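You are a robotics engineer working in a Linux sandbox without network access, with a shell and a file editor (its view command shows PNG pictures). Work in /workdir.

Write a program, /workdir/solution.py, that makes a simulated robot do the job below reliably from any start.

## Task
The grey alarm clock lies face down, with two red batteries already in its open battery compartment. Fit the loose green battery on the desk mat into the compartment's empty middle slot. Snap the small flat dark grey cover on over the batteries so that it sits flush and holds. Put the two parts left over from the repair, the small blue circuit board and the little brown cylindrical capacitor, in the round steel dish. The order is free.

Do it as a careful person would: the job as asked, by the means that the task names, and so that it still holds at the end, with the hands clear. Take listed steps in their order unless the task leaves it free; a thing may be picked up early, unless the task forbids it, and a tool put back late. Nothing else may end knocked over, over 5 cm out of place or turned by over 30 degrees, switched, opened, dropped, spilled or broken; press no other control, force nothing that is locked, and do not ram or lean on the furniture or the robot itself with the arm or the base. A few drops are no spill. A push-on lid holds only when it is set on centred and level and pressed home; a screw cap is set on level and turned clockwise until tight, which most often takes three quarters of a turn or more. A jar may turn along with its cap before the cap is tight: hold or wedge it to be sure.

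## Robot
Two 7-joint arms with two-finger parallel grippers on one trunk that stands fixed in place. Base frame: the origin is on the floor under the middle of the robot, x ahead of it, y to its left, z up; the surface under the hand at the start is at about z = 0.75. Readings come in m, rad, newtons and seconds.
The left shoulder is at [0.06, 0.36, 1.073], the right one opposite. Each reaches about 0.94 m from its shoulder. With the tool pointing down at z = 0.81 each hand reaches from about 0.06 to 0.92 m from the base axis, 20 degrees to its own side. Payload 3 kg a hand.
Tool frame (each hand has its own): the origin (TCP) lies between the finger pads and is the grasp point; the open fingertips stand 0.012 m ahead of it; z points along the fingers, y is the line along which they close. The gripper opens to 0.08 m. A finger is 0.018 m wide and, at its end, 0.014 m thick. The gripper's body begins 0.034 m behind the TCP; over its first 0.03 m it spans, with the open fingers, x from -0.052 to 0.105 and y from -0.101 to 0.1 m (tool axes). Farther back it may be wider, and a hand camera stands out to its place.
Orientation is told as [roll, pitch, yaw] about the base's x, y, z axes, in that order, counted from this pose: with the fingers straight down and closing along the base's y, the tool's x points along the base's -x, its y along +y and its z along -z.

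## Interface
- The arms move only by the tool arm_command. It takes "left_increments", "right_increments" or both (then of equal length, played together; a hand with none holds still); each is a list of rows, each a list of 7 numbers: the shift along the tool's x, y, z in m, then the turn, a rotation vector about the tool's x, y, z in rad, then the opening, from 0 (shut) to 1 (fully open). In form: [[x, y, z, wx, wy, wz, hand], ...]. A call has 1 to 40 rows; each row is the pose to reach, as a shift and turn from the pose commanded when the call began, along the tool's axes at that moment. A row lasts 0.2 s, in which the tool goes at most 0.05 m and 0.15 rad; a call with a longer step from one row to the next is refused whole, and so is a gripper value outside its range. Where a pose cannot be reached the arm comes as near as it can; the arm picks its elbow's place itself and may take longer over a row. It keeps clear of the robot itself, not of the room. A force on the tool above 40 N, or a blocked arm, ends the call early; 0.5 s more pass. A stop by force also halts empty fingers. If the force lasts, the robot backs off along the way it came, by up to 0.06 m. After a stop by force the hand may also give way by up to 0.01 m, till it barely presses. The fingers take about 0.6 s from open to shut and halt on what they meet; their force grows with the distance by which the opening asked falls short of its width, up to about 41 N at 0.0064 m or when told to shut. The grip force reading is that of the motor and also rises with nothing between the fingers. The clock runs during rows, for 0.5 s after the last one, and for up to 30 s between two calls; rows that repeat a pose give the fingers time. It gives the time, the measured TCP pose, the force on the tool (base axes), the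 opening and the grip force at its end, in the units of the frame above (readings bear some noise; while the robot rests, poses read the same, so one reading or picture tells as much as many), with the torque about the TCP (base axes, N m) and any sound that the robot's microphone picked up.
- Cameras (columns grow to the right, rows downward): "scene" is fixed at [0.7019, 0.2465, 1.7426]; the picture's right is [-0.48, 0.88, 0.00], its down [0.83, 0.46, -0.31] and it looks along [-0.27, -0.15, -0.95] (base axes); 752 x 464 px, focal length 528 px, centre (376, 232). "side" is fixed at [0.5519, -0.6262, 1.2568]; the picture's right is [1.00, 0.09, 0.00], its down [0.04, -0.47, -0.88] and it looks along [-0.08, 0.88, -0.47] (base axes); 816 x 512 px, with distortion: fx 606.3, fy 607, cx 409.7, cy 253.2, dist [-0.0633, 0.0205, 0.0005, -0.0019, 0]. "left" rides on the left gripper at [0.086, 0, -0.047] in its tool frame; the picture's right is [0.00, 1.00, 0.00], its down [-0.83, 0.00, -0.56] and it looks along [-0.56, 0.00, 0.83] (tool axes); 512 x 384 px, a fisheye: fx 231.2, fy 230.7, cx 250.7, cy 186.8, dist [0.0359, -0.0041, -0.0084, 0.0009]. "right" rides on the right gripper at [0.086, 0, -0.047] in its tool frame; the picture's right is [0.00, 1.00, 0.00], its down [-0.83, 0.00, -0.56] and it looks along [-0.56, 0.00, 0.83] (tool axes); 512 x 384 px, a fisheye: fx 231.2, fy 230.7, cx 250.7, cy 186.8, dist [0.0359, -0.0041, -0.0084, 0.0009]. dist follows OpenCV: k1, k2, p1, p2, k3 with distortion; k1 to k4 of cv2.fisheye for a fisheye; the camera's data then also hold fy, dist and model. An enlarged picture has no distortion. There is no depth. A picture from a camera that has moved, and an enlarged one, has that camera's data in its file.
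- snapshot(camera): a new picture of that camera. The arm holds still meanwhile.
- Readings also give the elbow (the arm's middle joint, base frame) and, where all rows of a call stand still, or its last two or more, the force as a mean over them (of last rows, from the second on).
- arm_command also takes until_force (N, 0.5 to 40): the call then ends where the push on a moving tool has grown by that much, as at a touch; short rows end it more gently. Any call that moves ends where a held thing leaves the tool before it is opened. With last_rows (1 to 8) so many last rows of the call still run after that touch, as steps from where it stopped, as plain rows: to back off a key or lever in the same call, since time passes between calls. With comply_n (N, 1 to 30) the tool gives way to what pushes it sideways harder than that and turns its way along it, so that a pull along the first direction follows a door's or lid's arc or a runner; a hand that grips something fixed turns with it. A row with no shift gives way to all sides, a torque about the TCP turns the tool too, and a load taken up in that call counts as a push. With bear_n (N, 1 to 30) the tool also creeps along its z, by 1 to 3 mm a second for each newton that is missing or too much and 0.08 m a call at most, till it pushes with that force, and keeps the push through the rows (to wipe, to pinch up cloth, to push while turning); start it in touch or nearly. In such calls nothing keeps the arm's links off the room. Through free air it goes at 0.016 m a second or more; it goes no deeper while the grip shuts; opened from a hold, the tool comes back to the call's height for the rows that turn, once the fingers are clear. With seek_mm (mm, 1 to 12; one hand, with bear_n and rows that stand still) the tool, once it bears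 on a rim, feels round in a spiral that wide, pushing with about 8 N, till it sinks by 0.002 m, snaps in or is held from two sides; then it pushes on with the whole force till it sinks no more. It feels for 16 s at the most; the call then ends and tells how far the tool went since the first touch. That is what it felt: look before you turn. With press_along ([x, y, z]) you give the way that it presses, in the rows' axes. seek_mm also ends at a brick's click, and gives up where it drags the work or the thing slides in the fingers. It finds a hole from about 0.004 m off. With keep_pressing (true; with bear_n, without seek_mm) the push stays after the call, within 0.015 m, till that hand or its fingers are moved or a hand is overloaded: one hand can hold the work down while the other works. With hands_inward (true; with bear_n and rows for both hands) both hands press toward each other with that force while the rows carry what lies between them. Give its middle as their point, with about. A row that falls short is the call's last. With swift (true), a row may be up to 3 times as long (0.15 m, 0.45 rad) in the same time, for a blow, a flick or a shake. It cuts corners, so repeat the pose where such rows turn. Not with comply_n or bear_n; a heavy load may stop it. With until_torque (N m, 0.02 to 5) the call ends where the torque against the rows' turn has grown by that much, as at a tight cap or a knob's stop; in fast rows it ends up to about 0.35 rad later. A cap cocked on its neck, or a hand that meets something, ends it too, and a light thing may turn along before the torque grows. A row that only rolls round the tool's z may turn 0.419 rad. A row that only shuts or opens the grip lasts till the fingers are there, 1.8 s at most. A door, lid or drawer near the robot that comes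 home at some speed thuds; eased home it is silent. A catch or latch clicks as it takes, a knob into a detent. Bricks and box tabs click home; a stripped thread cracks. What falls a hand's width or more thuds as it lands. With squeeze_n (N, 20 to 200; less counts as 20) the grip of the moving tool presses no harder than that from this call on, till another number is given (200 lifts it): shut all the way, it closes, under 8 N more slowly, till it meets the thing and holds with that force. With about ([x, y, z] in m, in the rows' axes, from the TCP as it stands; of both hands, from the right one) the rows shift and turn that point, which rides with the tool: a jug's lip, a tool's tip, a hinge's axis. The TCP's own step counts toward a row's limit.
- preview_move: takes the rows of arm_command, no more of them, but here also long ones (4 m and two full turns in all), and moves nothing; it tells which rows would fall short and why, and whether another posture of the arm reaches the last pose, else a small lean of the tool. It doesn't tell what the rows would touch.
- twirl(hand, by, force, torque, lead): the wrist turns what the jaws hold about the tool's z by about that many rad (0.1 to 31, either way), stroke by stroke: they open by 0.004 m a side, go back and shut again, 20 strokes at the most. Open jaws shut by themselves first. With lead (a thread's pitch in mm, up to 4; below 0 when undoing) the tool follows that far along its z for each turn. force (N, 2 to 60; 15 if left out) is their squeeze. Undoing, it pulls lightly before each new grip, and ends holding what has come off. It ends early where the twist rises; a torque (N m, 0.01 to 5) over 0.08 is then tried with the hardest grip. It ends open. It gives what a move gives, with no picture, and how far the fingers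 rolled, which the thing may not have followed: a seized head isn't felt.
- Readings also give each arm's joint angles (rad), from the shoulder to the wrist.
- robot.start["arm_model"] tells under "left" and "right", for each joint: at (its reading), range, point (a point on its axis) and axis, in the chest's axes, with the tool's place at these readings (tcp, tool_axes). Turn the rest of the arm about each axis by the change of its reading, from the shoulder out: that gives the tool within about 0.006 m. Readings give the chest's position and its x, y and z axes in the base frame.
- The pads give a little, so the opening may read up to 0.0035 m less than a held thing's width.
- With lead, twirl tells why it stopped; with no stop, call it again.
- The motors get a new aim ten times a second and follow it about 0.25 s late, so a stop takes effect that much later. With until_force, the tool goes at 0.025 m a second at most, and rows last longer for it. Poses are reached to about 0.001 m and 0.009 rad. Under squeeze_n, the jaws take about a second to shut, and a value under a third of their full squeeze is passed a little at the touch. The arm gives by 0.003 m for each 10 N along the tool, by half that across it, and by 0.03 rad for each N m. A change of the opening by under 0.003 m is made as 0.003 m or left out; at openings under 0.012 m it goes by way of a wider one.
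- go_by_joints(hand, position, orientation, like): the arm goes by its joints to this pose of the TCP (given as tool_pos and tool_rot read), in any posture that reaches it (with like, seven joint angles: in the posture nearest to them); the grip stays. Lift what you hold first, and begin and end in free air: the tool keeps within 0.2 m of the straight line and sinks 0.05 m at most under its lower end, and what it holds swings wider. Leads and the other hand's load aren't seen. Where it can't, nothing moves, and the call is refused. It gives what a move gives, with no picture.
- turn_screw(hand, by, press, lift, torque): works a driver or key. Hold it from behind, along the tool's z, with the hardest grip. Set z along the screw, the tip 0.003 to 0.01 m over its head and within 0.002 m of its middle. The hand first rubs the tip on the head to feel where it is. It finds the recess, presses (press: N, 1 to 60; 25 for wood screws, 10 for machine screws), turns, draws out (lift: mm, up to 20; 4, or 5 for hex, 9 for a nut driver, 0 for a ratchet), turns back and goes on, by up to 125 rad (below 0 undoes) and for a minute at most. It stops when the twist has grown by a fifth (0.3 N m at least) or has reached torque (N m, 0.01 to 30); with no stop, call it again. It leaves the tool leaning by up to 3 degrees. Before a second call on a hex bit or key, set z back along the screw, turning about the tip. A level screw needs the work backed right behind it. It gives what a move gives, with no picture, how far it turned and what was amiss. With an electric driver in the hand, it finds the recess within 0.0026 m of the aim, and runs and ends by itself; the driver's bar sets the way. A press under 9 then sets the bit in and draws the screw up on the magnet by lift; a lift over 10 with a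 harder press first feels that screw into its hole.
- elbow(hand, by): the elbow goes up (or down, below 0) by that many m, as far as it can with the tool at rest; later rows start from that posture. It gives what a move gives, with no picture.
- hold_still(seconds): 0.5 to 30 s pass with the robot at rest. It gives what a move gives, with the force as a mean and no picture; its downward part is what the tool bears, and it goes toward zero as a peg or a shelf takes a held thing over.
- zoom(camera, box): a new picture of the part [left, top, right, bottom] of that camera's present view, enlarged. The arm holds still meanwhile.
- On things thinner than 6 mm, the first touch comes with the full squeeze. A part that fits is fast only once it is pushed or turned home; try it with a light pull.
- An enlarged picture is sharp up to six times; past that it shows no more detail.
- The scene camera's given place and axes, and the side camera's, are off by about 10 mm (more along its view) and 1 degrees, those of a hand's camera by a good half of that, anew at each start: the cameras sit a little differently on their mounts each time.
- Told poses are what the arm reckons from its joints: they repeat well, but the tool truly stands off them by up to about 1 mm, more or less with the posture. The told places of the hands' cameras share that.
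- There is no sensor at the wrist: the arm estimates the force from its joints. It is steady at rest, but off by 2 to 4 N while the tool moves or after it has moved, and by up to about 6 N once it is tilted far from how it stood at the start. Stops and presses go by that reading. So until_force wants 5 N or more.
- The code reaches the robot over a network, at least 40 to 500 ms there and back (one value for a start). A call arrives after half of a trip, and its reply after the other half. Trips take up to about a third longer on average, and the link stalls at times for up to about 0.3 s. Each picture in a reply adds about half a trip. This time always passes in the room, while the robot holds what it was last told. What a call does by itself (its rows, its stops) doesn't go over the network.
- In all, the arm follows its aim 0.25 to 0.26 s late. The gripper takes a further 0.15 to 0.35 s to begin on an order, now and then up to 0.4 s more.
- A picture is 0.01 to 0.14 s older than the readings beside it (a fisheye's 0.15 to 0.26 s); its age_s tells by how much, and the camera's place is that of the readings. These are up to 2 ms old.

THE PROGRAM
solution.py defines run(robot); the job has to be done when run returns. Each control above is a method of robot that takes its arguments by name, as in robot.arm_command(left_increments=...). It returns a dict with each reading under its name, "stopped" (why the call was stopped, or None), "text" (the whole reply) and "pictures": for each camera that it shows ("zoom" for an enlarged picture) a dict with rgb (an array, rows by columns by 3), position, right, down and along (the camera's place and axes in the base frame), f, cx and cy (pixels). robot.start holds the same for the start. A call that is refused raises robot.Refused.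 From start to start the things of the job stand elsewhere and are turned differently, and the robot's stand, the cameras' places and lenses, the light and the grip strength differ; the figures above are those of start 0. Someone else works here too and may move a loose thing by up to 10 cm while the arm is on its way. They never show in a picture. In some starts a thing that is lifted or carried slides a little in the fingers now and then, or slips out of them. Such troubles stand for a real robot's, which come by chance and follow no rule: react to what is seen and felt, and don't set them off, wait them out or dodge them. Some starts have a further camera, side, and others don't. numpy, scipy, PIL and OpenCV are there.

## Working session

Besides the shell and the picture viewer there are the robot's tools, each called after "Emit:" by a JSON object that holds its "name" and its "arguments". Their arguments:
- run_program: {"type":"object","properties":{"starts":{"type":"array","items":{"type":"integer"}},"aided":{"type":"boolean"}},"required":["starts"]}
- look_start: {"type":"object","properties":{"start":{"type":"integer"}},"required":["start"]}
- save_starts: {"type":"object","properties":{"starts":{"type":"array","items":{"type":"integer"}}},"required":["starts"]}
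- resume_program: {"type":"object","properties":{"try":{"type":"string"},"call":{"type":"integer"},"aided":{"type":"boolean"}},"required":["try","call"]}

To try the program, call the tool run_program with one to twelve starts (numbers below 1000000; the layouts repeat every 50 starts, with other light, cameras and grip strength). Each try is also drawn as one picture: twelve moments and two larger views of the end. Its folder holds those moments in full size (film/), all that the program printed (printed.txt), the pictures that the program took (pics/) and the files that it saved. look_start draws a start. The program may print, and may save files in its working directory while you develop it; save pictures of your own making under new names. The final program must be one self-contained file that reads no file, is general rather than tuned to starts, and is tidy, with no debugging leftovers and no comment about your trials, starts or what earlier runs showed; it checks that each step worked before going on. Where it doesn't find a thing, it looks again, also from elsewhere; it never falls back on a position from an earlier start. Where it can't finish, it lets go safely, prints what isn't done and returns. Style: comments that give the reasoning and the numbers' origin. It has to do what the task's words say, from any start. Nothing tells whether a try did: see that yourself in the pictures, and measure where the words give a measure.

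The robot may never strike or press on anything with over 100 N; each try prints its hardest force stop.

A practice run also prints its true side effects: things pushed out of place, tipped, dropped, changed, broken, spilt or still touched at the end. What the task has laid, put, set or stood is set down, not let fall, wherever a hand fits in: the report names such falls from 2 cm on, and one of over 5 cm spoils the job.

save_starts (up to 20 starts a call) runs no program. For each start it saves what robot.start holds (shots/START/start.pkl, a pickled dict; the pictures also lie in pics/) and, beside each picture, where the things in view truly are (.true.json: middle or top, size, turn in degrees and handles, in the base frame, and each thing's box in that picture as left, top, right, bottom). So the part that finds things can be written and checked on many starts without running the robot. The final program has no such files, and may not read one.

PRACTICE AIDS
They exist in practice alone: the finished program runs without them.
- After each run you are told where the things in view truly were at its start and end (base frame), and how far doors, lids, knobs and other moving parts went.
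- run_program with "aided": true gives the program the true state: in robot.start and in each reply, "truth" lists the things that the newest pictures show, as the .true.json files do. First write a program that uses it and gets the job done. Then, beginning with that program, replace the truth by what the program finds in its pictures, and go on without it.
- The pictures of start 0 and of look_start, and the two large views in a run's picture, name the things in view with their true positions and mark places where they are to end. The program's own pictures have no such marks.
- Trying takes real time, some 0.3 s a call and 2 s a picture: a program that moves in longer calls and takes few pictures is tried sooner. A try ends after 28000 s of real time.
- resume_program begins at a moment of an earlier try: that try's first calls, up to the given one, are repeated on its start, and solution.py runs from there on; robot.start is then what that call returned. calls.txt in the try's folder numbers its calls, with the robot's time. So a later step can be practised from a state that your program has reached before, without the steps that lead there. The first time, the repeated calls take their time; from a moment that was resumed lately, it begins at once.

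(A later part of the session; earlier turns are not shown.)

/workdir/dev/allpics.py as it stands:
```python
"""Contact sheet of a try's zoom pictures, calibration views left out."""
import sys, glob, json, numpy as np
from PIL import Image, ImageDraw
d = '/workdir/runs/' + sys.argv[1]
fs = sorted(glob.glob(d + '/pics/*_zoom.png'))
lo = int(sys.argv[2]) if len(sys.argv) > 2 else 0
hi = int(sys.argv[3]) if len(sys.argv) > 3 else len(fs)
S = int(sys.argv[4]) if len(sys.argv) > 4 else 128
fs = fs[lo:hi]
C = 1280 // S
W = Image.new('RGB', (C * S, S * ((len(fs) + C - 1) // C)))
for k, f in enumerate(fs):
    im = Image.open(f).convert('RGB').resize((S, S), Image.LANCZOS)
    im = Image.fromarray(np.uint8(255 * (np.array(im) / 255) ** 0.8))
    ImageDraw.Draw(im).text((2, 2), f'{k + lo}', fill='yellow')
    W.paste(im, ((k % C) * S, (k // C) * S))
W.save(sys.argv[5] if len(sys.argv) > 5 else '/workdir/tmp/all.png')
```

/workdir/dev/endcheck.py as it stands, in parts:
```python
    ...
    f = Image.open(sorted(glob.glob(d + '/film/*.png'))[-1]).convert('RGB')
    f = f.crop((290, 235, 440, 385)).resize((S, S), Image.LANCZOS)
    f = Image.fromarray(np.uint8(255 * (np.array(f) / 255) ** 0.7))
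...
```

Emit:
{"name": "run_program", "arguments": {"starts": [3053,3058,3063,3068,3073,3078,3083,3088,3093,3098]}}

```text
start 3053: the program ran to its end; ended at 435 s after 262 calls; force stops 0; side effects: none; picture: runs/052_start3053/film.png
truly, at the start (base frame, m): small battery middle [0.545, -0.042, 0.758], turned -85.0 degrees; centre clock battery slot top [0.653, 0.225, 0.779], turned -95.0 degrees; alarm clock middle [0.655, 0.246, 0.772], turned -95.0 degrees; salvaged circuit board middle [0.528, -0.115, 0.757], turned 130.0 degrees; steel parts dish middle [0.73, -0.1, 0.774], turned -90.0 degrees; capacitor middle [0.62, -0.067, 0.759], turned -56.0 degrees; test lead plug middle [0.535, 0.277, 0.787], turned -5.0 degrees; test lead plug middle [0.536, 0.29, 0.787], turned -5.0 degrees; menu mouse button middle [0.635, 0.044, 0.775], slid to -0.0 (shut 0.0, open 0.001); keypad enter key middle [0.718, 0.037, 0.782], slid to -0.0 (shut 0.0, open 0.004); scroll wheel middle [0.631, 0.06, 0.777], turned to -0.0 degrees (shut 0.0, open 360.0); range dial middle [0.531, 0.325, 0.783], turned to 135.0 degrees (shut 0.0, open 270.0); keypad period key middle [0.709, 0.056, 0.782], slid to -0.0 (shut 0.0, open 0.004); computer mouse middle [0.597, 0.061, 0.773], turned -91.0 degrees; keypad three key middle [0.728, 0.056, 0.782], slid to -0.0 (shut 0.0, open 0.004); main mouse button middle [0.636, 0.076, 0.775], slid to -0.0 (shut 0.0, open 0.001)
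truly, at the end (base frame, m): small battery middle [0.654, 0.228, 0.784], turned -95.0 degrees; centre clock battery slot top [0.654, 0.228, 0.779], turned -95.0 degrees; alarm clock middle [0.656, 0.248, 0.772], turned -95.0 degrees; salvaged circuit board middle [0.748, -0.098, 0.771], turned 96.0 degrees; steel parts dish middle [0.73, -0.1, 0.774], turned -90.0 degrees; capacitor middle [0.703, -0.094, 0.773], turned -84.0 degrees; range dial middle [0.531, 0.325, 0.783], turned to 135.0 degrees (shut 0.0, open 270.0); fine brush middle [0.586, 0.505, 0.756], turned -22.0 degrees; multimeter middle [0.531, 0.329, 0.766], turned -5.0 degrees; test lead plug middle [0.536, 0.29, 0.787], turned -5.0 degrees; test lead plug middle [0.535, 0.277, 0.787], turned -5.0 degrees; phone middle [0.573, 0.65, 0.758], turned -70.0 degrees; phone charger middle [0.547, 0.74, 0.818], turned -90.0 degrees; test probe middle [0.607, 0.321, 0.759], turned -88.0 degrees; test lead middle [0.475, 0.399, 0.694]; travel adaptor middle [0.499, 0.736, 0.798], turned -90.0 degrees
truly, parts that move: menu mouse button slides from 0 (shut) to 1 (open) mm: -0 at the start, -0 to -0 on the way, -0 at the end; keypad enter key slides from 0 (shut) to 4 (open) mm: -0 at the start, -0 to -0 on the way, -0 at the end; scroll wheel turns from 0 (shut) to 360 (open) degrees: -0 at the start, -0 to -0 on the way, -0 at the end; range dial turns from 0 (shut) to 270 (open) degrees: 135 at the start, 135 to 135 on the way, 135 at the end; keypad period key slides from 0 (shut) to 4 (open) mm: -0 at the start, -0 to -0 on the way, -0 at the end; keypad three key slides from 0 (shut) to 4 (open) mm: -0 at the start, -0 to -0 on the way, -0 at the end; main mouse button slides from 0 (shut) to 1 (open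) mm: -0 at the start, -0 to -0 on the way, -0 at the end; keypad plus key slides from 0 (shut) to 4 (open) mm: -0 at the start, -0 to -0 on the way, -0 at the end

start 3058: the program ran to its end; ended at 390 s after 246 calls; force stops 0; side effects: none; picture: runs/052_start3058/film.png
truly, at the start (base frame, m): small battery middle [0.607, 0.034, 0.758], turned -58.0 degrees; centre clock battery slot top [0.653, 0.275, 0.779], turned -95.0 degrees; alarm clock middle [0.655, 0.296, 0.772], turned -95.0 degrees; salvaged circuit board middle [0.487, -0.153, 0.757], turned 28.0 degrees; steel parts dish middle [0.714, -0.128, 0.774], turned -8.0 degrees; capacitor middle [0.554, 0.026, 0.759], turned -72.0 degrees; test lead plug middle [0.535, 0.327, 0.787], turned -5.0 degrees; test lead plug middle [0.536, 0.34, 0.787], turned -5.0 degrees; range dial middle [0.531, 0.375, 0.783], turned to 135.0 degrees (shut 0.0, open 270.0); ribbon cable middle [0.617, 0.296, 0.777], its own corners [[0.614, 0.304, 0.762], [0.614, 0.287, 0.762], [0.627, 0.288, 0.788], [0.628, 0.305, 0.788]], 53% lying open; small battery middle [0.641, 0.277, 0.785], turned -92.0 degrees; small battery middle [0.664, 0.275, 0.785], turned -92.0 degrees; multimeter middle [0.531, 0.379, 0.766], turned -5.0 degrees; clock circuit board middle [0.599, 0.29, 0.757], turned -90.0 degrees; flat brush middle [0.629, 0.207, 0.774], turned 171.0 degrees; test probe middle [0.523, 0.201, 0.759], turned 79.0 degrees
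truly, at the end (base frame, m): small battery middle [0.653, 0.275, 0.784], turned -95.0 degrees; centre clock battery slot top [0.654, 0.275, 0.779], turned -95.0 degrees; alarm clock middle [0.655, 0.296, 0.772], turned -95.0 degrees; salvaged circuit board middle [0.732, -0.126, 0.771], turned -86.0 degrees; steel parts dish middle [0.714, -0.128, 0.774], turned -8.0 degrees; capacitor middle [0.688, -0.14, 0.773], turned 94.0 degrees; range dial middle [0.531, 0.375, 0.783], turned to 135.0 degrees (shut 0.0, open 270.0); test lead plug middle [0.536, 0.34, 0.787], turned -5.0 degrees; multimeter middle [0.531, 0.379, 0.766], turned -5.0 degrees; test lead plug middle [0.535, 0.327, 0.787], turned -5.0 degrees; fine brush middle [0.586, 0.555, 0.756], turned -22.0 degrees; test probe middle [0.607, 0.371, 0.759], turned -88.0 degrees; test lead middle [0.475, 0.449, 0.694]; ribbon cable middle [0.618, 0.297, 0.778], its own corners [[0.614, 0.305, 0.762], [0.614, 0.288, 0.762], [0.628, 0.287, 0.788], [0.629, 0.304, 0.788]], 52% lying open; sys key middle [0.72, 0.471, 0.782], slid to -0.0 (shut 0.0, open 0.004); ctrl key middle [0.721, 0.494, 0.782], slid to -0.0 (shut 0.0, open 0.004)
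truly, parts that move: range dial turns from 0 (shut) to 270 (open) degrees: 135 at the start, 135 to 135 on the way, 135 at the end; menu mouse button slides from 0 (shut) to 1 (open) mm: -0 at the start, -0 to -0 on the way, -0 at the end; monitor power button slides from 0 (shut) to 2 (open) mm: -0 at the start, -0 to -0 on the way, -0 at the end; keypad enter key slides from 0 (shut) to 4 (open) mm: -0 at the start, -0 to -0 on the way, -0 at the end; keypad plus key slides from 0 (shut) to 4 (open) mm: -0 at the start, -0 to -0 on the way, -0 at the end; scroll wheel turns from 0 (shut) to 360 (open) degrees: -0 at the start, -0 to -0 on the way, -0 at the end; keypad period key slides from 0 (shut) to 4 (open) mm: -0 at the start, -0 to -0 on the way, -0 at the end; main mouse button slides from 0 (shut) to 1 (open) mm: -0 at the start, -0 to -0 on the way, -0 at the end

start 3063: the program ran to its end; ended at 443 s after 269 calls; force stops 0; side effects: none; picture: runs/052_start3063/film.png
truly, at the start (base frame, m): small battery middle [0.455, -0.111, 0.758], turned -4.0 degrees; centre clock battery slot top [0.603, 0.275, 0.779], turned -95.0 degrees; alarm clock middle [0.605, 0.296, 0.772], turned -95.0 degrees; salvaged circuit board middle [0.512, -0.065, 0.757], turned -108.0 degrees; steel parts dish middle [0.636, -0.028, 0.774], turned -93.0 degrees; capacitor middle [0.436, 0.001, 0.759], turned -100.0 degrees; test lead plug middle [0.485, 0.326, 0.787], turned -5.0 degrees; test lead plug middle [0.486, 0.34, 0.787], turned -5.0 degrees; range dial middle [0.481, 0.375, 0.783], turned to 135.0 degrees (shut 0.0, open 270.0); multimeter middle [0.481, 0.379, 0.766], turned -5.0 degrees; ribbon cable middle [0.567, 0.296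, 0.777], its own corners [[0.564, 0.304, 0.762], [0.564, 0.287, 0.762], [0.577, 0.287, 0.788], [0.578, 0.304, 0.788]], 53% lying open; small battery middle [0.591, 0.277, 0.785], turned -92.0 degrees; clock circuit board middle [0.549, 0.289, 0.757], turned -90.0 degrees; test probe middle [0.557, 0.371, 0.759], turned -88.0 degrees; test probe middle [0.474, 0.201, 0.759], turned 79.0 degrees; small battery middle [0.614, 0.274, 0.785], turned -92.0 degrees
truly, at the end (base frame, m): small battery middle [0.598, 0.277, 0.784], turned -84.0 degrees; centre clock battery slot top [0.597, 0.277, 0.779], turned -84.0 degrees; alarm clock middle [0.595, 0.298, 0.772], turned -84.0 degrees; salvaged circuit board middle [0.652, -0.024, 0.771], turned 105.0 degrees; steel parts dish middle [0.637, -0.028, 0.774], turned -93.0 degrees; capacitor middle [0.613, -0.044, 0.773], turned 104.0 degrees; range dial middle [0.481, 0.375, 0.783], turned to 135.0 degrees (shut 0.0, open 270.0); test lead plug middle [0.486, 0.34, 0.787], turned -5.0 degrees; multimeter middle [0.481, 0.379, 0.766], turned -5.0 degrees; test lead plug middle [0.485, 0.326, 0.787], turned -5.0 degrees; fine brush middle [0.536, 0.555, 0.756], turned -22.0 degrees; test probe middle [0.548, 0.37, 0.759], turned -93.0 degrees; sys key middle [0.67, 0.47, 0.782], slid to -0.0 (shut 0.0, open 0.004); ctrl key middle [0.671, 0.494, 0.782], slid to -0.0 (shut 0.0, open 0.004); alt key middle [0.669, 0.447, 0.782], slid to -0.0 (shut 0.0, open 0.004); computer power button middle [0.705, -0.453, 1.121], slid to -0.0 (shut 0.0, open 0.002)
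truly, parts that move: range dial turns from 0 (shut) to 270 (open) degrees: 135 at the start, 135 to 135 on the way, 135 at the end; monitor power button slides from 0 (shut) to 2 (open) mm: -0 at the start, -0 to -0 on the way, -0 at the end; computer power button slides from 0 (shut) to 2 (open) mm: -0 at the start, -0 to -0 on the way, -0 at the end; sys key slides from 0 (shut) to 4 (open) mm: -0 at the start, -0 to -0 on the way, -0 at the end; ctrl key slides from 0 (shut) to 4 (open) mm: -0 at the start, -0 to -0 on the way, -0 at the end; keypad plus key slides from 0 (shut) to 4 (open) mm: -0 at the start, -0 to -0 on the way, -0 at the end; menu mouse button slides from 0 (shut) to 1 (open) mm: -0 at the start, -0 to -0 on the way, -0 at the end; scroll wheel turns from 0 (shut) to 360 (open) degrees: -0 at the start, -0 to -0 on the way, -0 at the end
Setback with the circuit board: the circuit board is no longer where it was
Setback with the cover: stopped in row 5 (left hand): the held thing left the tool; the commanded pose is now the measured one

start 3068: the program ran to its end; ended at 435 s after 255 calls; force stops 0; side effects: none; picture: runs/052_start3068/film.png
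truly, at the start (base frame, m): small battery middle [0.577, -0.012, 0.758], turned 39.0 degrees; centre clock battery slot top [0.653, 0.225, 0.779], turned -95.0 degrees; alarm clock middle [0.655, 0.246, 0.772], turned -95.0 degrees; salvaged circuit board middle [0.608, -0.13, 0.757], turned 110.0 degrees; steel parts dish middle [0.73, -0.1, 0.774], turned -90.0 degrees; capacitor middle [0.647, 0.0, 0.759], turned -11.0 degrees; test lead plug middle [0.536, 0.29, 0.787], turned -5.0 degrees; test lead plug middle [0.535, 0.276, 0.787], turned -5.0 degrees; range dial middle [0.531, 0.325, 0.783], turned to 135.0 degrees (shut 0.0, open 270.0); multimeter middle [0.531, 0.329, 0.766], turned -5.0 degrees; plastic jug middle [0.684, -0.363, 0.818], turned -10.0 degrees; menu mouse button middle [0.635, 0.044, 0.775], slid to -0.0 (shut 0.0, open 0.001); ribbon cable middle [0.617, 0.246, 0.777], its own corners [[0.614, 0.254, 0.762], [0.614, 0.237, 0.762], [0.627, 0.237, 0.788], [0.628, 0.254, 0.788]], 53% lying open; computer mouse middle [0.597, 0.061, 0.773], turned -91.0 degrees; test probe middle [0.607, 0.321, 0.759], turned -88.0 degrees; scroll wheel middle [0.631, 0.06, 0.777], turned to -0.0 degrees (shut 0.0, open 360.0)
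truly, at the end (base frame, m): small battery middle [0.654, 0.228, 0.784], turned -95.0 degrees; centre clock battery slot top [0.655, 0.228, 0.779], turned -95.0 degrees; alarm clock middle [0.656, 0.249, 0.772], turned -95.0 degrees; salvaged circuit board middle [0.748, -0.101, 0.771], turned 96.0 degrees; steel parts dish middle [0.731, -0.1, 0.774], turned -90.0 degrees; capacitor middle [0.701, -0.095, 0.773], turned -84.0 degrees; range dial middle [0.531, 0.325, 0.783], turned to 135.0 degrees (shut 0.0, open 270.0); fine brush middle [0.586, 0.505, 0.756], turned -22.0 degrees; multimeter middle [0.531, 0.329, 0.766], turned -5.0 degrees; test lead plug middle [0.536, 0.29, 0.787], turned -5.0 degrees; test lead plug middle [0.535, 0.276, 0.787], turned -5.0 degrees; phone middle [0.573, 0.649, 0.758], turned -70.0 degrees; phone charger middle [0.547, 0.739, 0.818], turned -90.0 degrees; test probe middle [0.607, 0.321, 0.759], turned -88.0 degrees; travel adaptor middle [0.499, 0.736, 0.798], turned -90.0 degrees; test lead middle [0.475, 0.399, 0.694]
truly, parts that move: range dial turns from 0 (shut) to 270 (open) degrees: 135 at the start, 135 to 135 on the way, 135 at the end; menu mouse button slides from 0 (shut) to 1 (open) mm: -0 at the start, -0 to -0 on the way, -0 at the end; scroll wheel turns from 0 (shut) to 360 (open) degrees: -0 at the start, -0 to -0 on the way, -0 at the end; keypad enter key slides from 0 (shut) to 4 (open) mm: -0 at the start, -0 to -0 on the way, -0 at the end; main mouse button slides from 0 (shut) to 1 (open) mm: -0 at the start, -0 to -0 on the way, -0 at the end; monitor power button slides from 0 (shut) to 2 (open) mm: -0 at the start, -0 to -0 on the way, -0 at the end; keypad plus key slides from 0 (shut) to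 4 (open) mm: -0 at the start, -0 to -0 on the way, -0 at the end; keypad period key slides from 0 (shut) to 4 (open) mm: -0 at the start, -0 to -0 on the way, -0 at the end

start 3073: the program ran to its end; ended at 495 s after 276 calls; force stops 0; side effects: none; picture: runs/052_start3073/film.png
truly, at the start (base frame, m): small battery middle [0.483, 0.006, 0.758], turned -90.0 degrees; centre clock battery slot top [0.653, 0.275, 0.779], turned -95.0 degrees; alarm clock middle [0.655, 0.296, 0.772], turned -95.0 degrees; salvaged circuit board middle [0.603, -0.07, 0.757], turned 127.0 degrees; steel parts dish middle [0.73, -0.05, 0.774], turned -90.0 degrees; capacitor middle [0.601, 0.006, 0.759], turned 80.0 degrees; test lead plug middle [0.535, 0.327, 0.787], turned -5.0 degrees; test lead plug middle [0.536, 0.34, 0.787], turned -5.0 degrees; range dial middle [0.531, 0.375, 0.783], turned to 135.0 degrees (shut 0.0, open 270.0); multimeter middle [0.531, 0.379, 0.766], turned -5.0 degrees; ribbon cable middle [0.617, 0.296, 0.777], its own corners [[0.614, 0.304, 0.762], [0.614, 0.287, 0.762], [0.627, 0.288, 0.788], [0.628, 0.305, 0.788]], 53% lying open; test probe middle [0.523, 0.201, 0.759], turned 79.0 degrees; clock circuit board middle [0.599, 0.29, 0.757], turned -90.0 degrees; small battery middle [0.641, 0.277, 0.785], turned -92.0 degrees; test probe middle [0.607, 0.371, 0.759], turned -88.0 degrees; flat brush middle [0.629, 0.207, 0.774], turned 171.0 degrees
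truly, at the end (base frame, m): small battery middle [0.653, 0.277, 0.784], turned -95.0 degrees; centre clock battery slot top [0.652, 0.277, 0.779], turned -95.0 degrees; alarm clock middle [0.654, 0.298, 0.772], turned -95.0 degrees; salvaged circuit board middle [0.702, -0.114, 0.771], turned 98.0 degrees; steel parts dish middle [0.684, -0.106, 0.774], turned -89.0 degrees; capacitor middle [0.655, -0.1, 0.773], turned -83.0 degrees; range dial middle [0.531, 0.375, 0.783], turned to 135.0 degrees (shut 0.0, open 270.0); test lead plug middle [0.536, 0.34, 0.787], turned -5.0 degrees; multimeter middle [0.531, 0.379, 0.766], turned -5.0 degrees; test lead plug middle [0.535, 0.327, 0.787], turned -5.0 degrees; fine brush middle [0.586, 0.555, 0.756], turned -22.0 degrees; test probe middle [0.607, 0.371, 0.759], turned -88.0 degrees; test lead middle [0.475, 0.449, 0.694]; ribbon cable middle [0.617, 0.298, 0.778], its own corners [[0.615, 0.307, 0.762], [0.615, 0.29, 0.762], [0.626, 0.289, 0.788], [0.627, 0.306, 0.788]], 48% lying open; clock circuit board middle [0.6, 0.292, 0.757], turned -89.0 degrees; sys key middle [0.72, 0.471, 0.782], slid to -0.0 (shut 0.0, open 0.004)
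truly, parts that move: range dial turns from 0 (shut) to 270 (open) degrees: 135 at the start, 135 to 135 on the way, 135 at the end; keypad enter key slides from 0 (shut) to 4 (open) mm: -0 at the start, -0 to -0 on the way, -0 at the end; keypad plus key slides from 0 (shut) to 4 (open) mm: -0 at the start, -0 to -0 on the way, -0 at the end; computer power button slides from 0 (shut) to 2 (open) mm: -0 at the start, -0 to -0 on the way, -0 at the end; menu mouse button slides from 0 (shut) to 1 (open) mm: -0 at the start, -0 to -0 on the way, -0 at the end; scroll wheel turns from 0 (shut) to 360 (open) degrees: -0 at the start, -0 to -0 on the way, -0 at the end; keypad period key slides from 0 (shut) to 4 (open) mm: -0 at the start, -0 to -0 on the way, -0 at the end; keypad three key slides from 0 (shut) to 4 (open) mm: -0 at the start, -0 to -0 on the way, -0 at the end

start 3078: the program ran to its end; ended at 414 s after 253 calls; force stops 0; side effects: none; picture: runs/052_start3078/film.png
truly, at the start (base frame, m): small battery middle [0.522, -0.156, 0.758], turned 101.0 degrees; centre clock battery slot top [0.603, 0.275, 0.779], turned -95.0 degrees; alarm clock middle [0.605, 0.296, 0.772], turned -95.0 degrees; salvaged circuit board middle [0.426, -0.108, 0.757], turned -31.0 degrees; steel parts dish middle [0.664, -0.033, 0.774], turned -89.0 degrees; capacitor middle [0.565, 0.035, 0.759], turned -90.0 degrees; test lead plug middle [0.486, 0.34, 0.787], turned -5.0 degrees; range dial middle [0.481, 0.375, 0.783], turned to 135.0 degrees (shut 0.0, open 270.0); test lead plug middle [0.485, 0.326, 0.787], turned -5.0 degrees; multimeter middle [0.481, 0.379, 0.766], turned -5.0 degrees; ribbon cable middle [0.567, 0.296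, 0.777], its own corners [[0.564, 0.304, 0.762], [0.564, 0.287, 0.762], [0.577, 0.287, 0.788], [0.578, 0.304, 0.788]], 53% lying open; test probe middle [0.557, 0.371, 0.759], turned -88.0 degrees; small battery middle [0.591, 0.277, 0.785], turned -92.0 degrees; small battery middle [0.614, 0.274, 0.785], turned -92.0 degrees; clock circuit board middle [0.549, 0.289, 0.757], turned -90.0 degrees; space key middle [0.667, 0.375, 0.782], slid to -0.0 (shut 0.0, open 0.004)
truly, at the end (base frame, m): small battery middle [0.603, 0.278, 0.784], turned -95.0 degrees; centre clock battery slot top [0.603, 0.278, 0.779], turned -95.0 degrees; alarm clock middle [0.605, 0.299, 0.772], turned -95.0 degrees; salvaged circuit board middle [0.681, -0.03, 0.771], turned -78.0 degrees; steel parts dish middle [0.665, -0.035, 0.774], turned -90.0 degrees; capacitor middle [0.676, -0.075, 0.773], turned 103.0 degrees; range dial middle [0.481, 0.375, 0.783], turned to 135.0 degrees (shut 0.0, open 270.0); test lead plug middle [0.486, 0.34, 0.787], turned -5.0 degrees; multimeter middle [0.481, 0.379, 0.766], turned -5.0 degrees; test lead plug middle [0.485, 0.326, 0.787], turned -5.0 degrees; fine brush middle [0.536, 0.555, 0.756], turned -22.0 degrees; test probe middle [0.557, 0.371, 0.759], turned -88.0 degrees; sys key middle [0.67, 0.47, 0.782], slid to -0.0 (shut 0.0, open 0.004); ribbon cable middle [0.567, 0.299, 0.778], its own corners [[0.564, 0.308, 0.762], [0.565, 0.291, 0.762], [0.577, 0.291, 0.788], [0.578, 0.308, 0.788]], 46% lying open; ctrl key middle [0.671, 0.494, 0.782], slid to -0.0 (shut 0.0, open 0.004); alt key middle [0.669, 0.447, 0.782], slid to -0.0 (shut 0.0, open 0.004)
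truly, parts that move: range dial turns from 0 (shut) to 270 (open) degrees: 135 at the start, 135 to 135 on the way, 135 at the end; space key slides from 0 (shut) to 4 (open) mm: -0 at the start, -0 to -0 on the way, -0 at the end; menu mouse button slides from 0 (shut) to 1 (open) mm: -0 at the start, -0 to -0 on the way, -0 at the end; scroll wheel turns from 0 (shut) to 360 (open) degrees: -0 at the start, -0 to -0 on the way, -0 at the end; main mouse button slides from 0 (shut) to 1 (open) mm: -0 at the start, -0 to -0 on the way, -0 at the end; keypad enter key slides from 0 (shut) to 4 (open) mm: -0 at the start, -0 to -0 on the way, -0 at the end; sys key slides from 0 (shut) to 4 (open) mm: -0 at the start, -0 to -0 on the way, -0 at the end; ctrl key slides from 0 (shut) to 4 (open) mm: -0 at the start, -0 to -0 on the way, -0 at the end
Setback with the circuit board: the circuit board is no longer where it was

start 3083: the program ran to its end; ended at 426 s after 254 calls; force stops 0; side effects: none; picture: runs/052_start3083/film.png
truly, at the start (base frame, m): small battery middle [0.536, -0.154, 0.758], turned 58.0 degrees; centre clock battery slot top [0.603, 0.275, 0.779], turned -95.0 degrees; alarm clock middle [0.605, 0.296, 0.772], turned -95.0 degrees; salvaged circuit board middle [0.48, -0.144, 0.757], turned 98.0 degrees; steel parts dish middle [0.682, -0.096, 0.774], turned -132.0 degrees; capacitor middle [0.519, -0.007, 0.759], turned 177.0 degrees; small battery middle [0.591, 0.277, 0.785], turned -92.0 degrees; small battery middle [0.614, 0.275, 0.785], turned -92.0 degrees; ribbon cable middle [0.567, 0.296, 0.777], its own corners [[0.564, 0.304, 0.762], [0.564, 0.287, 0.762], [0.577, 0.288, 0.788], [0.578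, 0.305, 0.788]], 53% lying open; test lead plug middle [0.485, 0.327, 0.787], turned -5.0 degrees; plastic jug middle [0.634, -0.313, 0.818], turned -10.0 degrees; fn key middle [0.664, 0.28, 0.782], slid to -0.0 (shut 0.0, open 0.004); test lead plug middle [0.486, 0.34, 0.787], turned -5.0 degrees; second alt key middle [0.665, 0.304, 0.782], slid to -0.0 (shut 0.0, open 0.004); menu key middle [0.663, 0.256, 0.782], slid to -0.0 (shut 0.0, open 0.004); second ctrl key middle [0.663, 0.233, 0.782], slid to -0.0 (shut 0.0, open 0.004)
truly, at the end (base frame, m): small battery middle [0.601, 0.273, 0.784], turned -95.0 degrees; centre clock battery slot top [0.601, 0.273, 0.779], turned -95.0 degrees; alarm clock middle [0.603, 0.293, 0.772], turned -95.0 degrees; salvaged circuit board middle [0.699, -0.093, 0.771], turned -82.0 degrees; steel parts dish middle [0.682, -0.096, 0.774], turned -132.0 degrees; capacitor middle [0.657, -0.108, 0.773], turned 98.0 degrees; range dial middle [0.481, 0.375, 0.783], turned to 135.0 degrees (shut 0.0, open 270.0); test lead plug middle [0.486, 0.34, 0.787], turned -5.0 degrees; multimeter middle [0.481, 0.379, 0.766], turned -5.0 degrees; test lead plug middle [0.485, 0.327, 0.787], turned -5.0 degrees; fine brush middle [0.536, 0.555, 0.756], turned -22.0 degrees; test probe middle [0.557, 0.371, 0.759], turned -88.0 degrees; sys key middle [0.67, 0.471, 0.782], slid to -0.0 (shut 0.0, open 0.004); ctrl key middle [0.671, 0.494, 0.782], slid to -0.0 (shut 0.0, open 0.004); alt key middle [0.669, 0.447, 0.782], slid to -0.0 (shut 0.0, open 0.004); ribbon cable middle [0.566, 0.294, 0.778], its own corners [[0.566, 0.302, 0.762], [0.565, 0.285, 0.762], [0.575, 0.285, 0.788], [0.576, 0.302, 0.788]], 45% lying open
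truly, parts that move: fn key slides from 0 (shut) to 4 (open) mm: -0 at the start, -0 to -0 on the way, -0 at the end; second alt key slides from 0 (shut) to 4 (open) mm: -0 at the start, -0 to -0 on the way, -0 at the end; menu key slides from 0 (shut) to 4 (open) mm: -0 at the start, -0 to -0 on the way, -0 at the end; second ctrl key slides from 0 (shut) to 4 (open) mm: -0 at the start, -0 to -0 on the way, -0 at the end; range dial turns from 0 (shut) to 270 (open) degrees: 135 at the start, 135 to 135 on the way, 135 at the end; sys key slides from 0 (shut) to 4 (open) mm: -0 at the start, -0 to -0 on the way, -0 at the end; ctrl key slides from 0 (shut) to 4 (open) mm: -0 at the start, -0 to -0 on the way, -0 at the end; monitor power button slides from 0 (shut) to 2 (open) mm: -0 at the start, -0 to -0 on the way, -0 at the end

start 3088: the program ran to its end; ended at 497 s after 287 calls; force stops 0; side effects: none; picture: runs/052_start3088/film.png
truly, at the start (base frame, m): small battery middle [0.48, -0.039, 0.758], turned 155.0 degrees; centre clock battery slot top [0.653, 0.275, 0.779], turned -95.0 degrees; alarm clock middle [0.655, 0.296, 0.772], turned -95.0 degrees; salvaged circuit board middle [0.551, -0.141, 0.757], turned -152.0 degrees; steel parts dish middle [0.681, -0.048, 0.774], turned -177.0 degrees; capacitor middle [0.567, -0.009, 0.759], turned 110.0 degrees; test lead plug middle [0.535, 0.327, 0.787], turned -5.0 degrees; test lead plug middle [0.536, 0.34, 0.787], turned -5.0 degrees; range dial middle [0.531, 0.375, 0.783], turned to 135.0 degrees (shut 0.0, open 270.0); multimeter middle [0.531, 0.379, 0.766], turned -5.0 degrees; test probe middle [0.523, 0.201, 0.759], turned 79.0 degrees; ribbon cable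 middle [0.617, 0.296, 0.777], its own corners [[0.614, 0.304, 0.762], [0.614, 0.287, 0.762], [0.627, 0.288, 0.788], [0.628, 0.305, 0.788]], 53% lying open; small battery middle [0.641, 0.277, 0.785], turned -92.0 degrees; clock circuit board middle [0.599, 0.29, 0.757], turned -90.0 degrees; flat brush middle [0.629, 0.207, 0.774], turned 171.0 degrees; small battery middle [0.664, 0.275, 0.785], turned -92.0 degrees
truly, at the end (base frame, m): small battery middle [0.654, 0.275, 0.784], turned -95.0 degrees; centre clock battery slot top [0.654, 0.275, 0.779], turned -95.0 degrees; alarm clock middle [0.656, 0.296, 0.772], turned -95.0 degrees; salvaged circuit board middle [0.697, -0.04, 0.77], turned 12.0 degrees; steel parts dish middle [0.686, -0.044, 0.774], turned -177.0 degrees; capacitor middle [0.691, -0.069, 0.775], turned -78.0 degrees; range dial middle [0.531, 0.375, 0.783], turned to 135.0 degrees (shut 0.0, open 270.0); test lead plug middle [0.536, 0.34, 0.787], turned -5.0 degrees; multimeter middle [0.531, 0.379, 0.766], turned -5.0 degrees; test lead plug middle [0.535, 0.327, 0.787], turned -5.0 degrees; fine brush middle [0.586, 0.555, 0.756], turned -22.0 degrees; test probe middle [0.607, 0.371, 0.759], turned -88.0 degrees; test lead middle [0.475, 0.449, 0.694]; ribbon cable middle [0.618, 0.297, 0.778], its own corners [[0.616, 0.306, 0.762], [0.616, 0.289, 0.762], [0.628, 0.288, 0.788], [0.629, 0.305, 0.788]], 49% lying open; clock circuit board middle [0.601, 0.291, 0.757], turned -89.0 degrees; sys key middle [0.72, 0.471, 0.782], slid to -0.0 (shut 0.0, open 0.004)
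truly, parts that move: range dial turns from 0 (shut) to 270 (open) degrees: 135 at the start, 135 to 135 on the way, 135 at the end; keypad enter key slides from 0 (shut) to 4 (open) mm: -0 at the start, -0 to -0 on the way, -0 at the end; keypad plus key slides from 0 (shut) to 4 (open) mm: -0 at the start, -0 to -0 on the way, -0 at the end; keypad minus key slides from 0 (shut) to 4 (open) mm: -0 at the start, -0 to -0 on the way, -0 at the end; menu mouse button slides from 0 (shut) to 1 (open) mm: -0 at the start, -0 to -0 on the way, -0 at the end; scroll wheel turns from 0 (shut) to 360 (open) degrees: -0 at the start, -0 to -0 on the way, -0 at the end; main mouse button slides from 0 (shut) to 1 (open) mm: -0 at the start, -0 to -0 on the way, -0 at the end; keypad period key slides from 0 (shut) to 4 (open) mm: -0 at the start, -0 to -0 on the way, -0 at the end
Setback with the circuit board: stopped in row 8 (right hand): the held thing left the tool; the commanded pose is now the measured one
Setback with the circuit board: the dish was in the way
Setback with the circuit board: the dish was in the way

start 3093: the program ran to its end; ended at 388 s after 243 calls; force stops 0; side effects: none; picture: runs/052_start3093/film.png
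truly, at the start (base frame, m): small battery middle [0.448, -0.071, 0.758], turned 37.0 degrees; centre clock battery slot top [0.603, 0.225, 0.779], turned -95.0 degrees; alarm clock middle [0.605, 0.246, 0.772], turned -95.0 degrees; salvaged circuit board middle [0.439, -0.138, 0.757], turned 73.0 degrees; steel parts dish middle [0.671, -0.105, 0.774], turned 56.0 degrees; capacitor middle [0.525, -0.053, 0.759], turned 162.0 degrees; test lead plug middle [0.486, 0.29, 0.787], turned -5.0 degrees; test lead plug middle [0.485, 0.277, 0.787], turned -5.0 degrees; small battery middle [0.591, 0.227, 0.785], turned -92.0 degrees; ribbon cable middle [0.567, 0.246, 0.777], its own corners [[0.564, 0.254, 0.762], [0.564, 0.237, 0.762], [0.577, 0.238, 0.788], [0.578, 0.255, 0.788]], 53% lying open; range dial middle [0.481, 0.325, 0.783], turned to 135.0 degrees (shut 0.0, open 270.0); small battery middle [0.614, 0.225, 0.785], turned -92.0 degrees; space key middle [0.667, 0.325, 0.782], slid to -0.0 (shut 0.0, open 0.004); test probe middle [0.557, 0.321, 0.759], turned -88.0 degrees; second alt key middle [0.665, 0.254, 0.782], slid to -0.0 (shut 0.0, open 0.004); n key middle [0.686, 0.308, 0.782], slid to -0.0 (shut 0.0, open 0.004)
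truly, at the end (base frame, m): small battery middle [0.597, 0.223, 0.784], turned -88.0 degrees; centre clock battery slot top [0.597, 0.223, 0.779], turned -88.0 degrees; alarm clock middle [0.596, 0.244, 0.772], turned -88.0 degrees; salvaged circuit board middle [0.591, -0.137, 0.771], turned 8.0 degrees; steel parts dish middle [0.58, -0.139, 0.774], turned 57.0 degrees; capacitor middle [0.586, -0.18, 0.773], turned 98.0 degrees; fine brush middle [0.536, 0.505, 0.756], turned -22.0 degrees; range dial middle [0.481, 0.325, 0.783], turned to 135.0 degrees (shut 0.0, open 270.0); multimeter middle [0.481, 0.329, 0.766], turned -5.0 degrees; test lead plug middle [0.486, 0.29, 0.787], turned -5.0 degrees; test lead plug middle [0.485, 0.277, 0.787], turned -5.0 degrees; test probe middle [0.553, 0.321, 0.758], turned -90.0 degrees; phone middle [0.523, 0.65, 0.758], turned -70.0 degrees; ctrl key middle [0.671, 0.444, 0.782], slid to -0.0 (shut 0.0, open 0.004); computer power button middle [0.705, -0.503, 1.121], slid to -0.0 (shut 0.0, open 0.002); phone charger middle [0.497, 0.74, 0.818], turned -90.0 degrees
truly, parts that move: range dial turns from 0 (shut) to 270 (open) degrees: 135 at the start, 135 to 135 on the way, 135 at the end; space key slides from 0 (shut) to 4 (open) mm: -0 at the start, -0 to -0 on the way, -0 at the end; second alt key slides from 0 (shut) to 4 (open) mm: -0 at the start, -0 to -0 on the way, -0 at the end; n key slides from 0 (shut) to 4 (open) mm: -0 at the start, -0 to -0 on the way, -0 at the end; monitor power button slides from 0 (shut) to 2 (open) mm: -0 at the start, -0 to -0 on the way, -0 at the end; ctrl key slides from 0 (shut) to 4 (open) mm: -0 at the start, -0 to -0 on the way, -0 at the end; menu mouse button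 slides from 0 (shut) to 1 (open) mm: -0 at the start, -0 to -0 on the way, -0 at the end; keypad enter key slides from 0 (shut) to 4 (open) mm: -0 at the start, -0 to -0 on the way, -0 at the end

start 3098: the program ran to its end; ended at 463 s after 251 calls; force stops 0; side effects: none; picture: runs/052_start3098/film.png
truly, at the start (base frame, m): small battery middle [0.39, -0.155, 0.758], turned 43.0 degrees; centre clock battery slot top [0.553, 0.175, 0.779], turned -95.0 degrees; alarm clock middle [0.555, 0.196, 0.772], turned -95.0 degrees; salvaged circuit board middle [0.419, -0.257, 0.757], turned 6.0 degrees; steel parts dish middle [0.623, -0.179, 0.774], turned 95.0 degrees; capacitor middle [0.404, -0.059, 0.759], turned 39.0 degrees; small battery middle [0.541, 0.177, 0.785], turned -92.0 degrees; small battery middle [0.564, 0.175, 0.785], turned -92.0 degrees; ribbon cable middle [0.517, 0.196, 0.777], its own corners [[0.514, 0.204, 0.762], [0.514, 0.187, 0.762], [0.527, 0.188, 0.788], [0.528, 0.205, 0.788]], 53% lying open; second alt key middle [0.615, 0.204, 0.782], slid to -0.0 (shut 0.0, open 0.004); space key middle [0.617, 0.275, 0.782], slid to -0.0 (shut 0.0, open 0.004); fn key middle [0.614, 0.18, 0.782], slid to -0.0 (shut 0.0, open 0.004); m key middle [0.635, 0.239, 0.782], slid to -0.0 (shut 0.0, open 0.004); comma key middle [0.634, 0.22, 0.782], slid to -0.0 (shut 0.0, open 0.004); test lead plug middle [0.436, 0.24, 0.787], turned -5.0 degrees; n key middle [0.636, 0.258, 0.782], slid to -0.0 (shut 0.0, open 0.004)
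truly, at the end (base frame, m): small battery middle [0.553, 0.175, 0.784], turned -95.0 degrees; centre clock battery slot top [0.553, 0.175, 0.779], turned -95.0 degrees; alarm clock middle [0.555, 0.196, 0.772], turned -95.0 degrees; salvaged circuit board middle [0.64, -0.178, 0.771], turned -87.0 degrees; steel parts dish middle [0.624, -0.179, 0.774], turned 95.0 degrees; capacitor middle [0.596, -0.172, 0.773], turned -88.0 degrees; fine brush middle [0.486, 0.455, 0.756], turned -22.0 degrees; phone charger middle [0.447, 0.69, 0.818], turned -90.0 degrees; lamp adaptor middle [0.481, 0.69, 0.822], turned -90.0 degrees; phone middle [0.473, 0.6, 0.758], turned -70.0 degrees; lamp lead middle [0.526, 0.685, 0.812]; ctrl key middle [0.621, 0.394, 0.782], slid to -0.0 (shut 0.0, open 0.004); travel adaptor middle [0.399, 0.686, 0.798], turned -90.0 degrees; sys key middle [0.62, 0.371, 0.782], slid to -0.0 (shut 0.0, open 0.004); range dial middle [0.431, 0.275, 0.783], turned to 135.0 degrees (shut 0.0, open 270.0); shift key middle [0.64, 0.384, 0.782], slid to -0.0 (shut 0.0, open 0.004)
truly, parts that move: second alt key slides from 0 (shut) to 4 (open) mm: -0 at the start, -0 to -0 on the way, -0 at the end; space key slides from 0 (shut) to 4 (open) mm: -0 at the start, -0 to -0 on the way, -0 at the end; fn key slides from 0 (shut) to 4 (open) mm: -0 at the start, -0 to -0 on the way, -0 at the end; m key slides from 0 (shut) to 4 (open) mm: -0 at the start, -0 to -0 on the way, -0 at the end; comma key slides from 0 (shut) to 4 (open) mm: -0 at the start, -0 to -0 on the way, -0 at the end; n key slides from 0 (shut) to 4 (open) mm: -0 at the start, -0 to -0 on the way, -0 at the end; ctrl key slides from 0 (shut) to 4 (open) mm: -0 at the start, -0 to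 -0 on the way, -0 at the end; sys key slides from 0 (shut) to 4 (open) mm: -0 at the start, -0 to -0 on the way, -0 at the end
```

```bash
cd /workdir && python3 - <<'EOF'
s=open('dev/endcheck.py').read()
s=s.replace("f = f.crop((290, 235, 440, 385)).resize((S, S), Image.LANCZOS)","""a = np.array(f).astype(int)
    red = (a[..., 0] > 170) & (a[..., 1] < 90) & (a[..., 2] < 90) & (a[..., 2] > 0.75 * a[..., 1])
    green = (a[..., 1] > 1.3 * a[..., 0]) & (a[..., 1] > 1.15 * a[..., 2]) & (a[..., 1] > 80)
    import cv2
    sc = cv2.blur(green.astype(np.float32), (11, 11)) * (cv2.blur(red.astype(np.float32), (61, 61)) > 0.003)
    y, x = np.unravel_index(sc.argmax(), sc.shape)
    f = f.crop((x - 60, y - 60, x + 60, y + 60)).resize((S, S), Image.LANCZOS)""")
open('dev/endcheck.py','w').write(s)
EOF
python3 dev/endcheck.py 052; python3 dev/allpics.py 052_start3088 8 44 160
```

```text
(no output)
```

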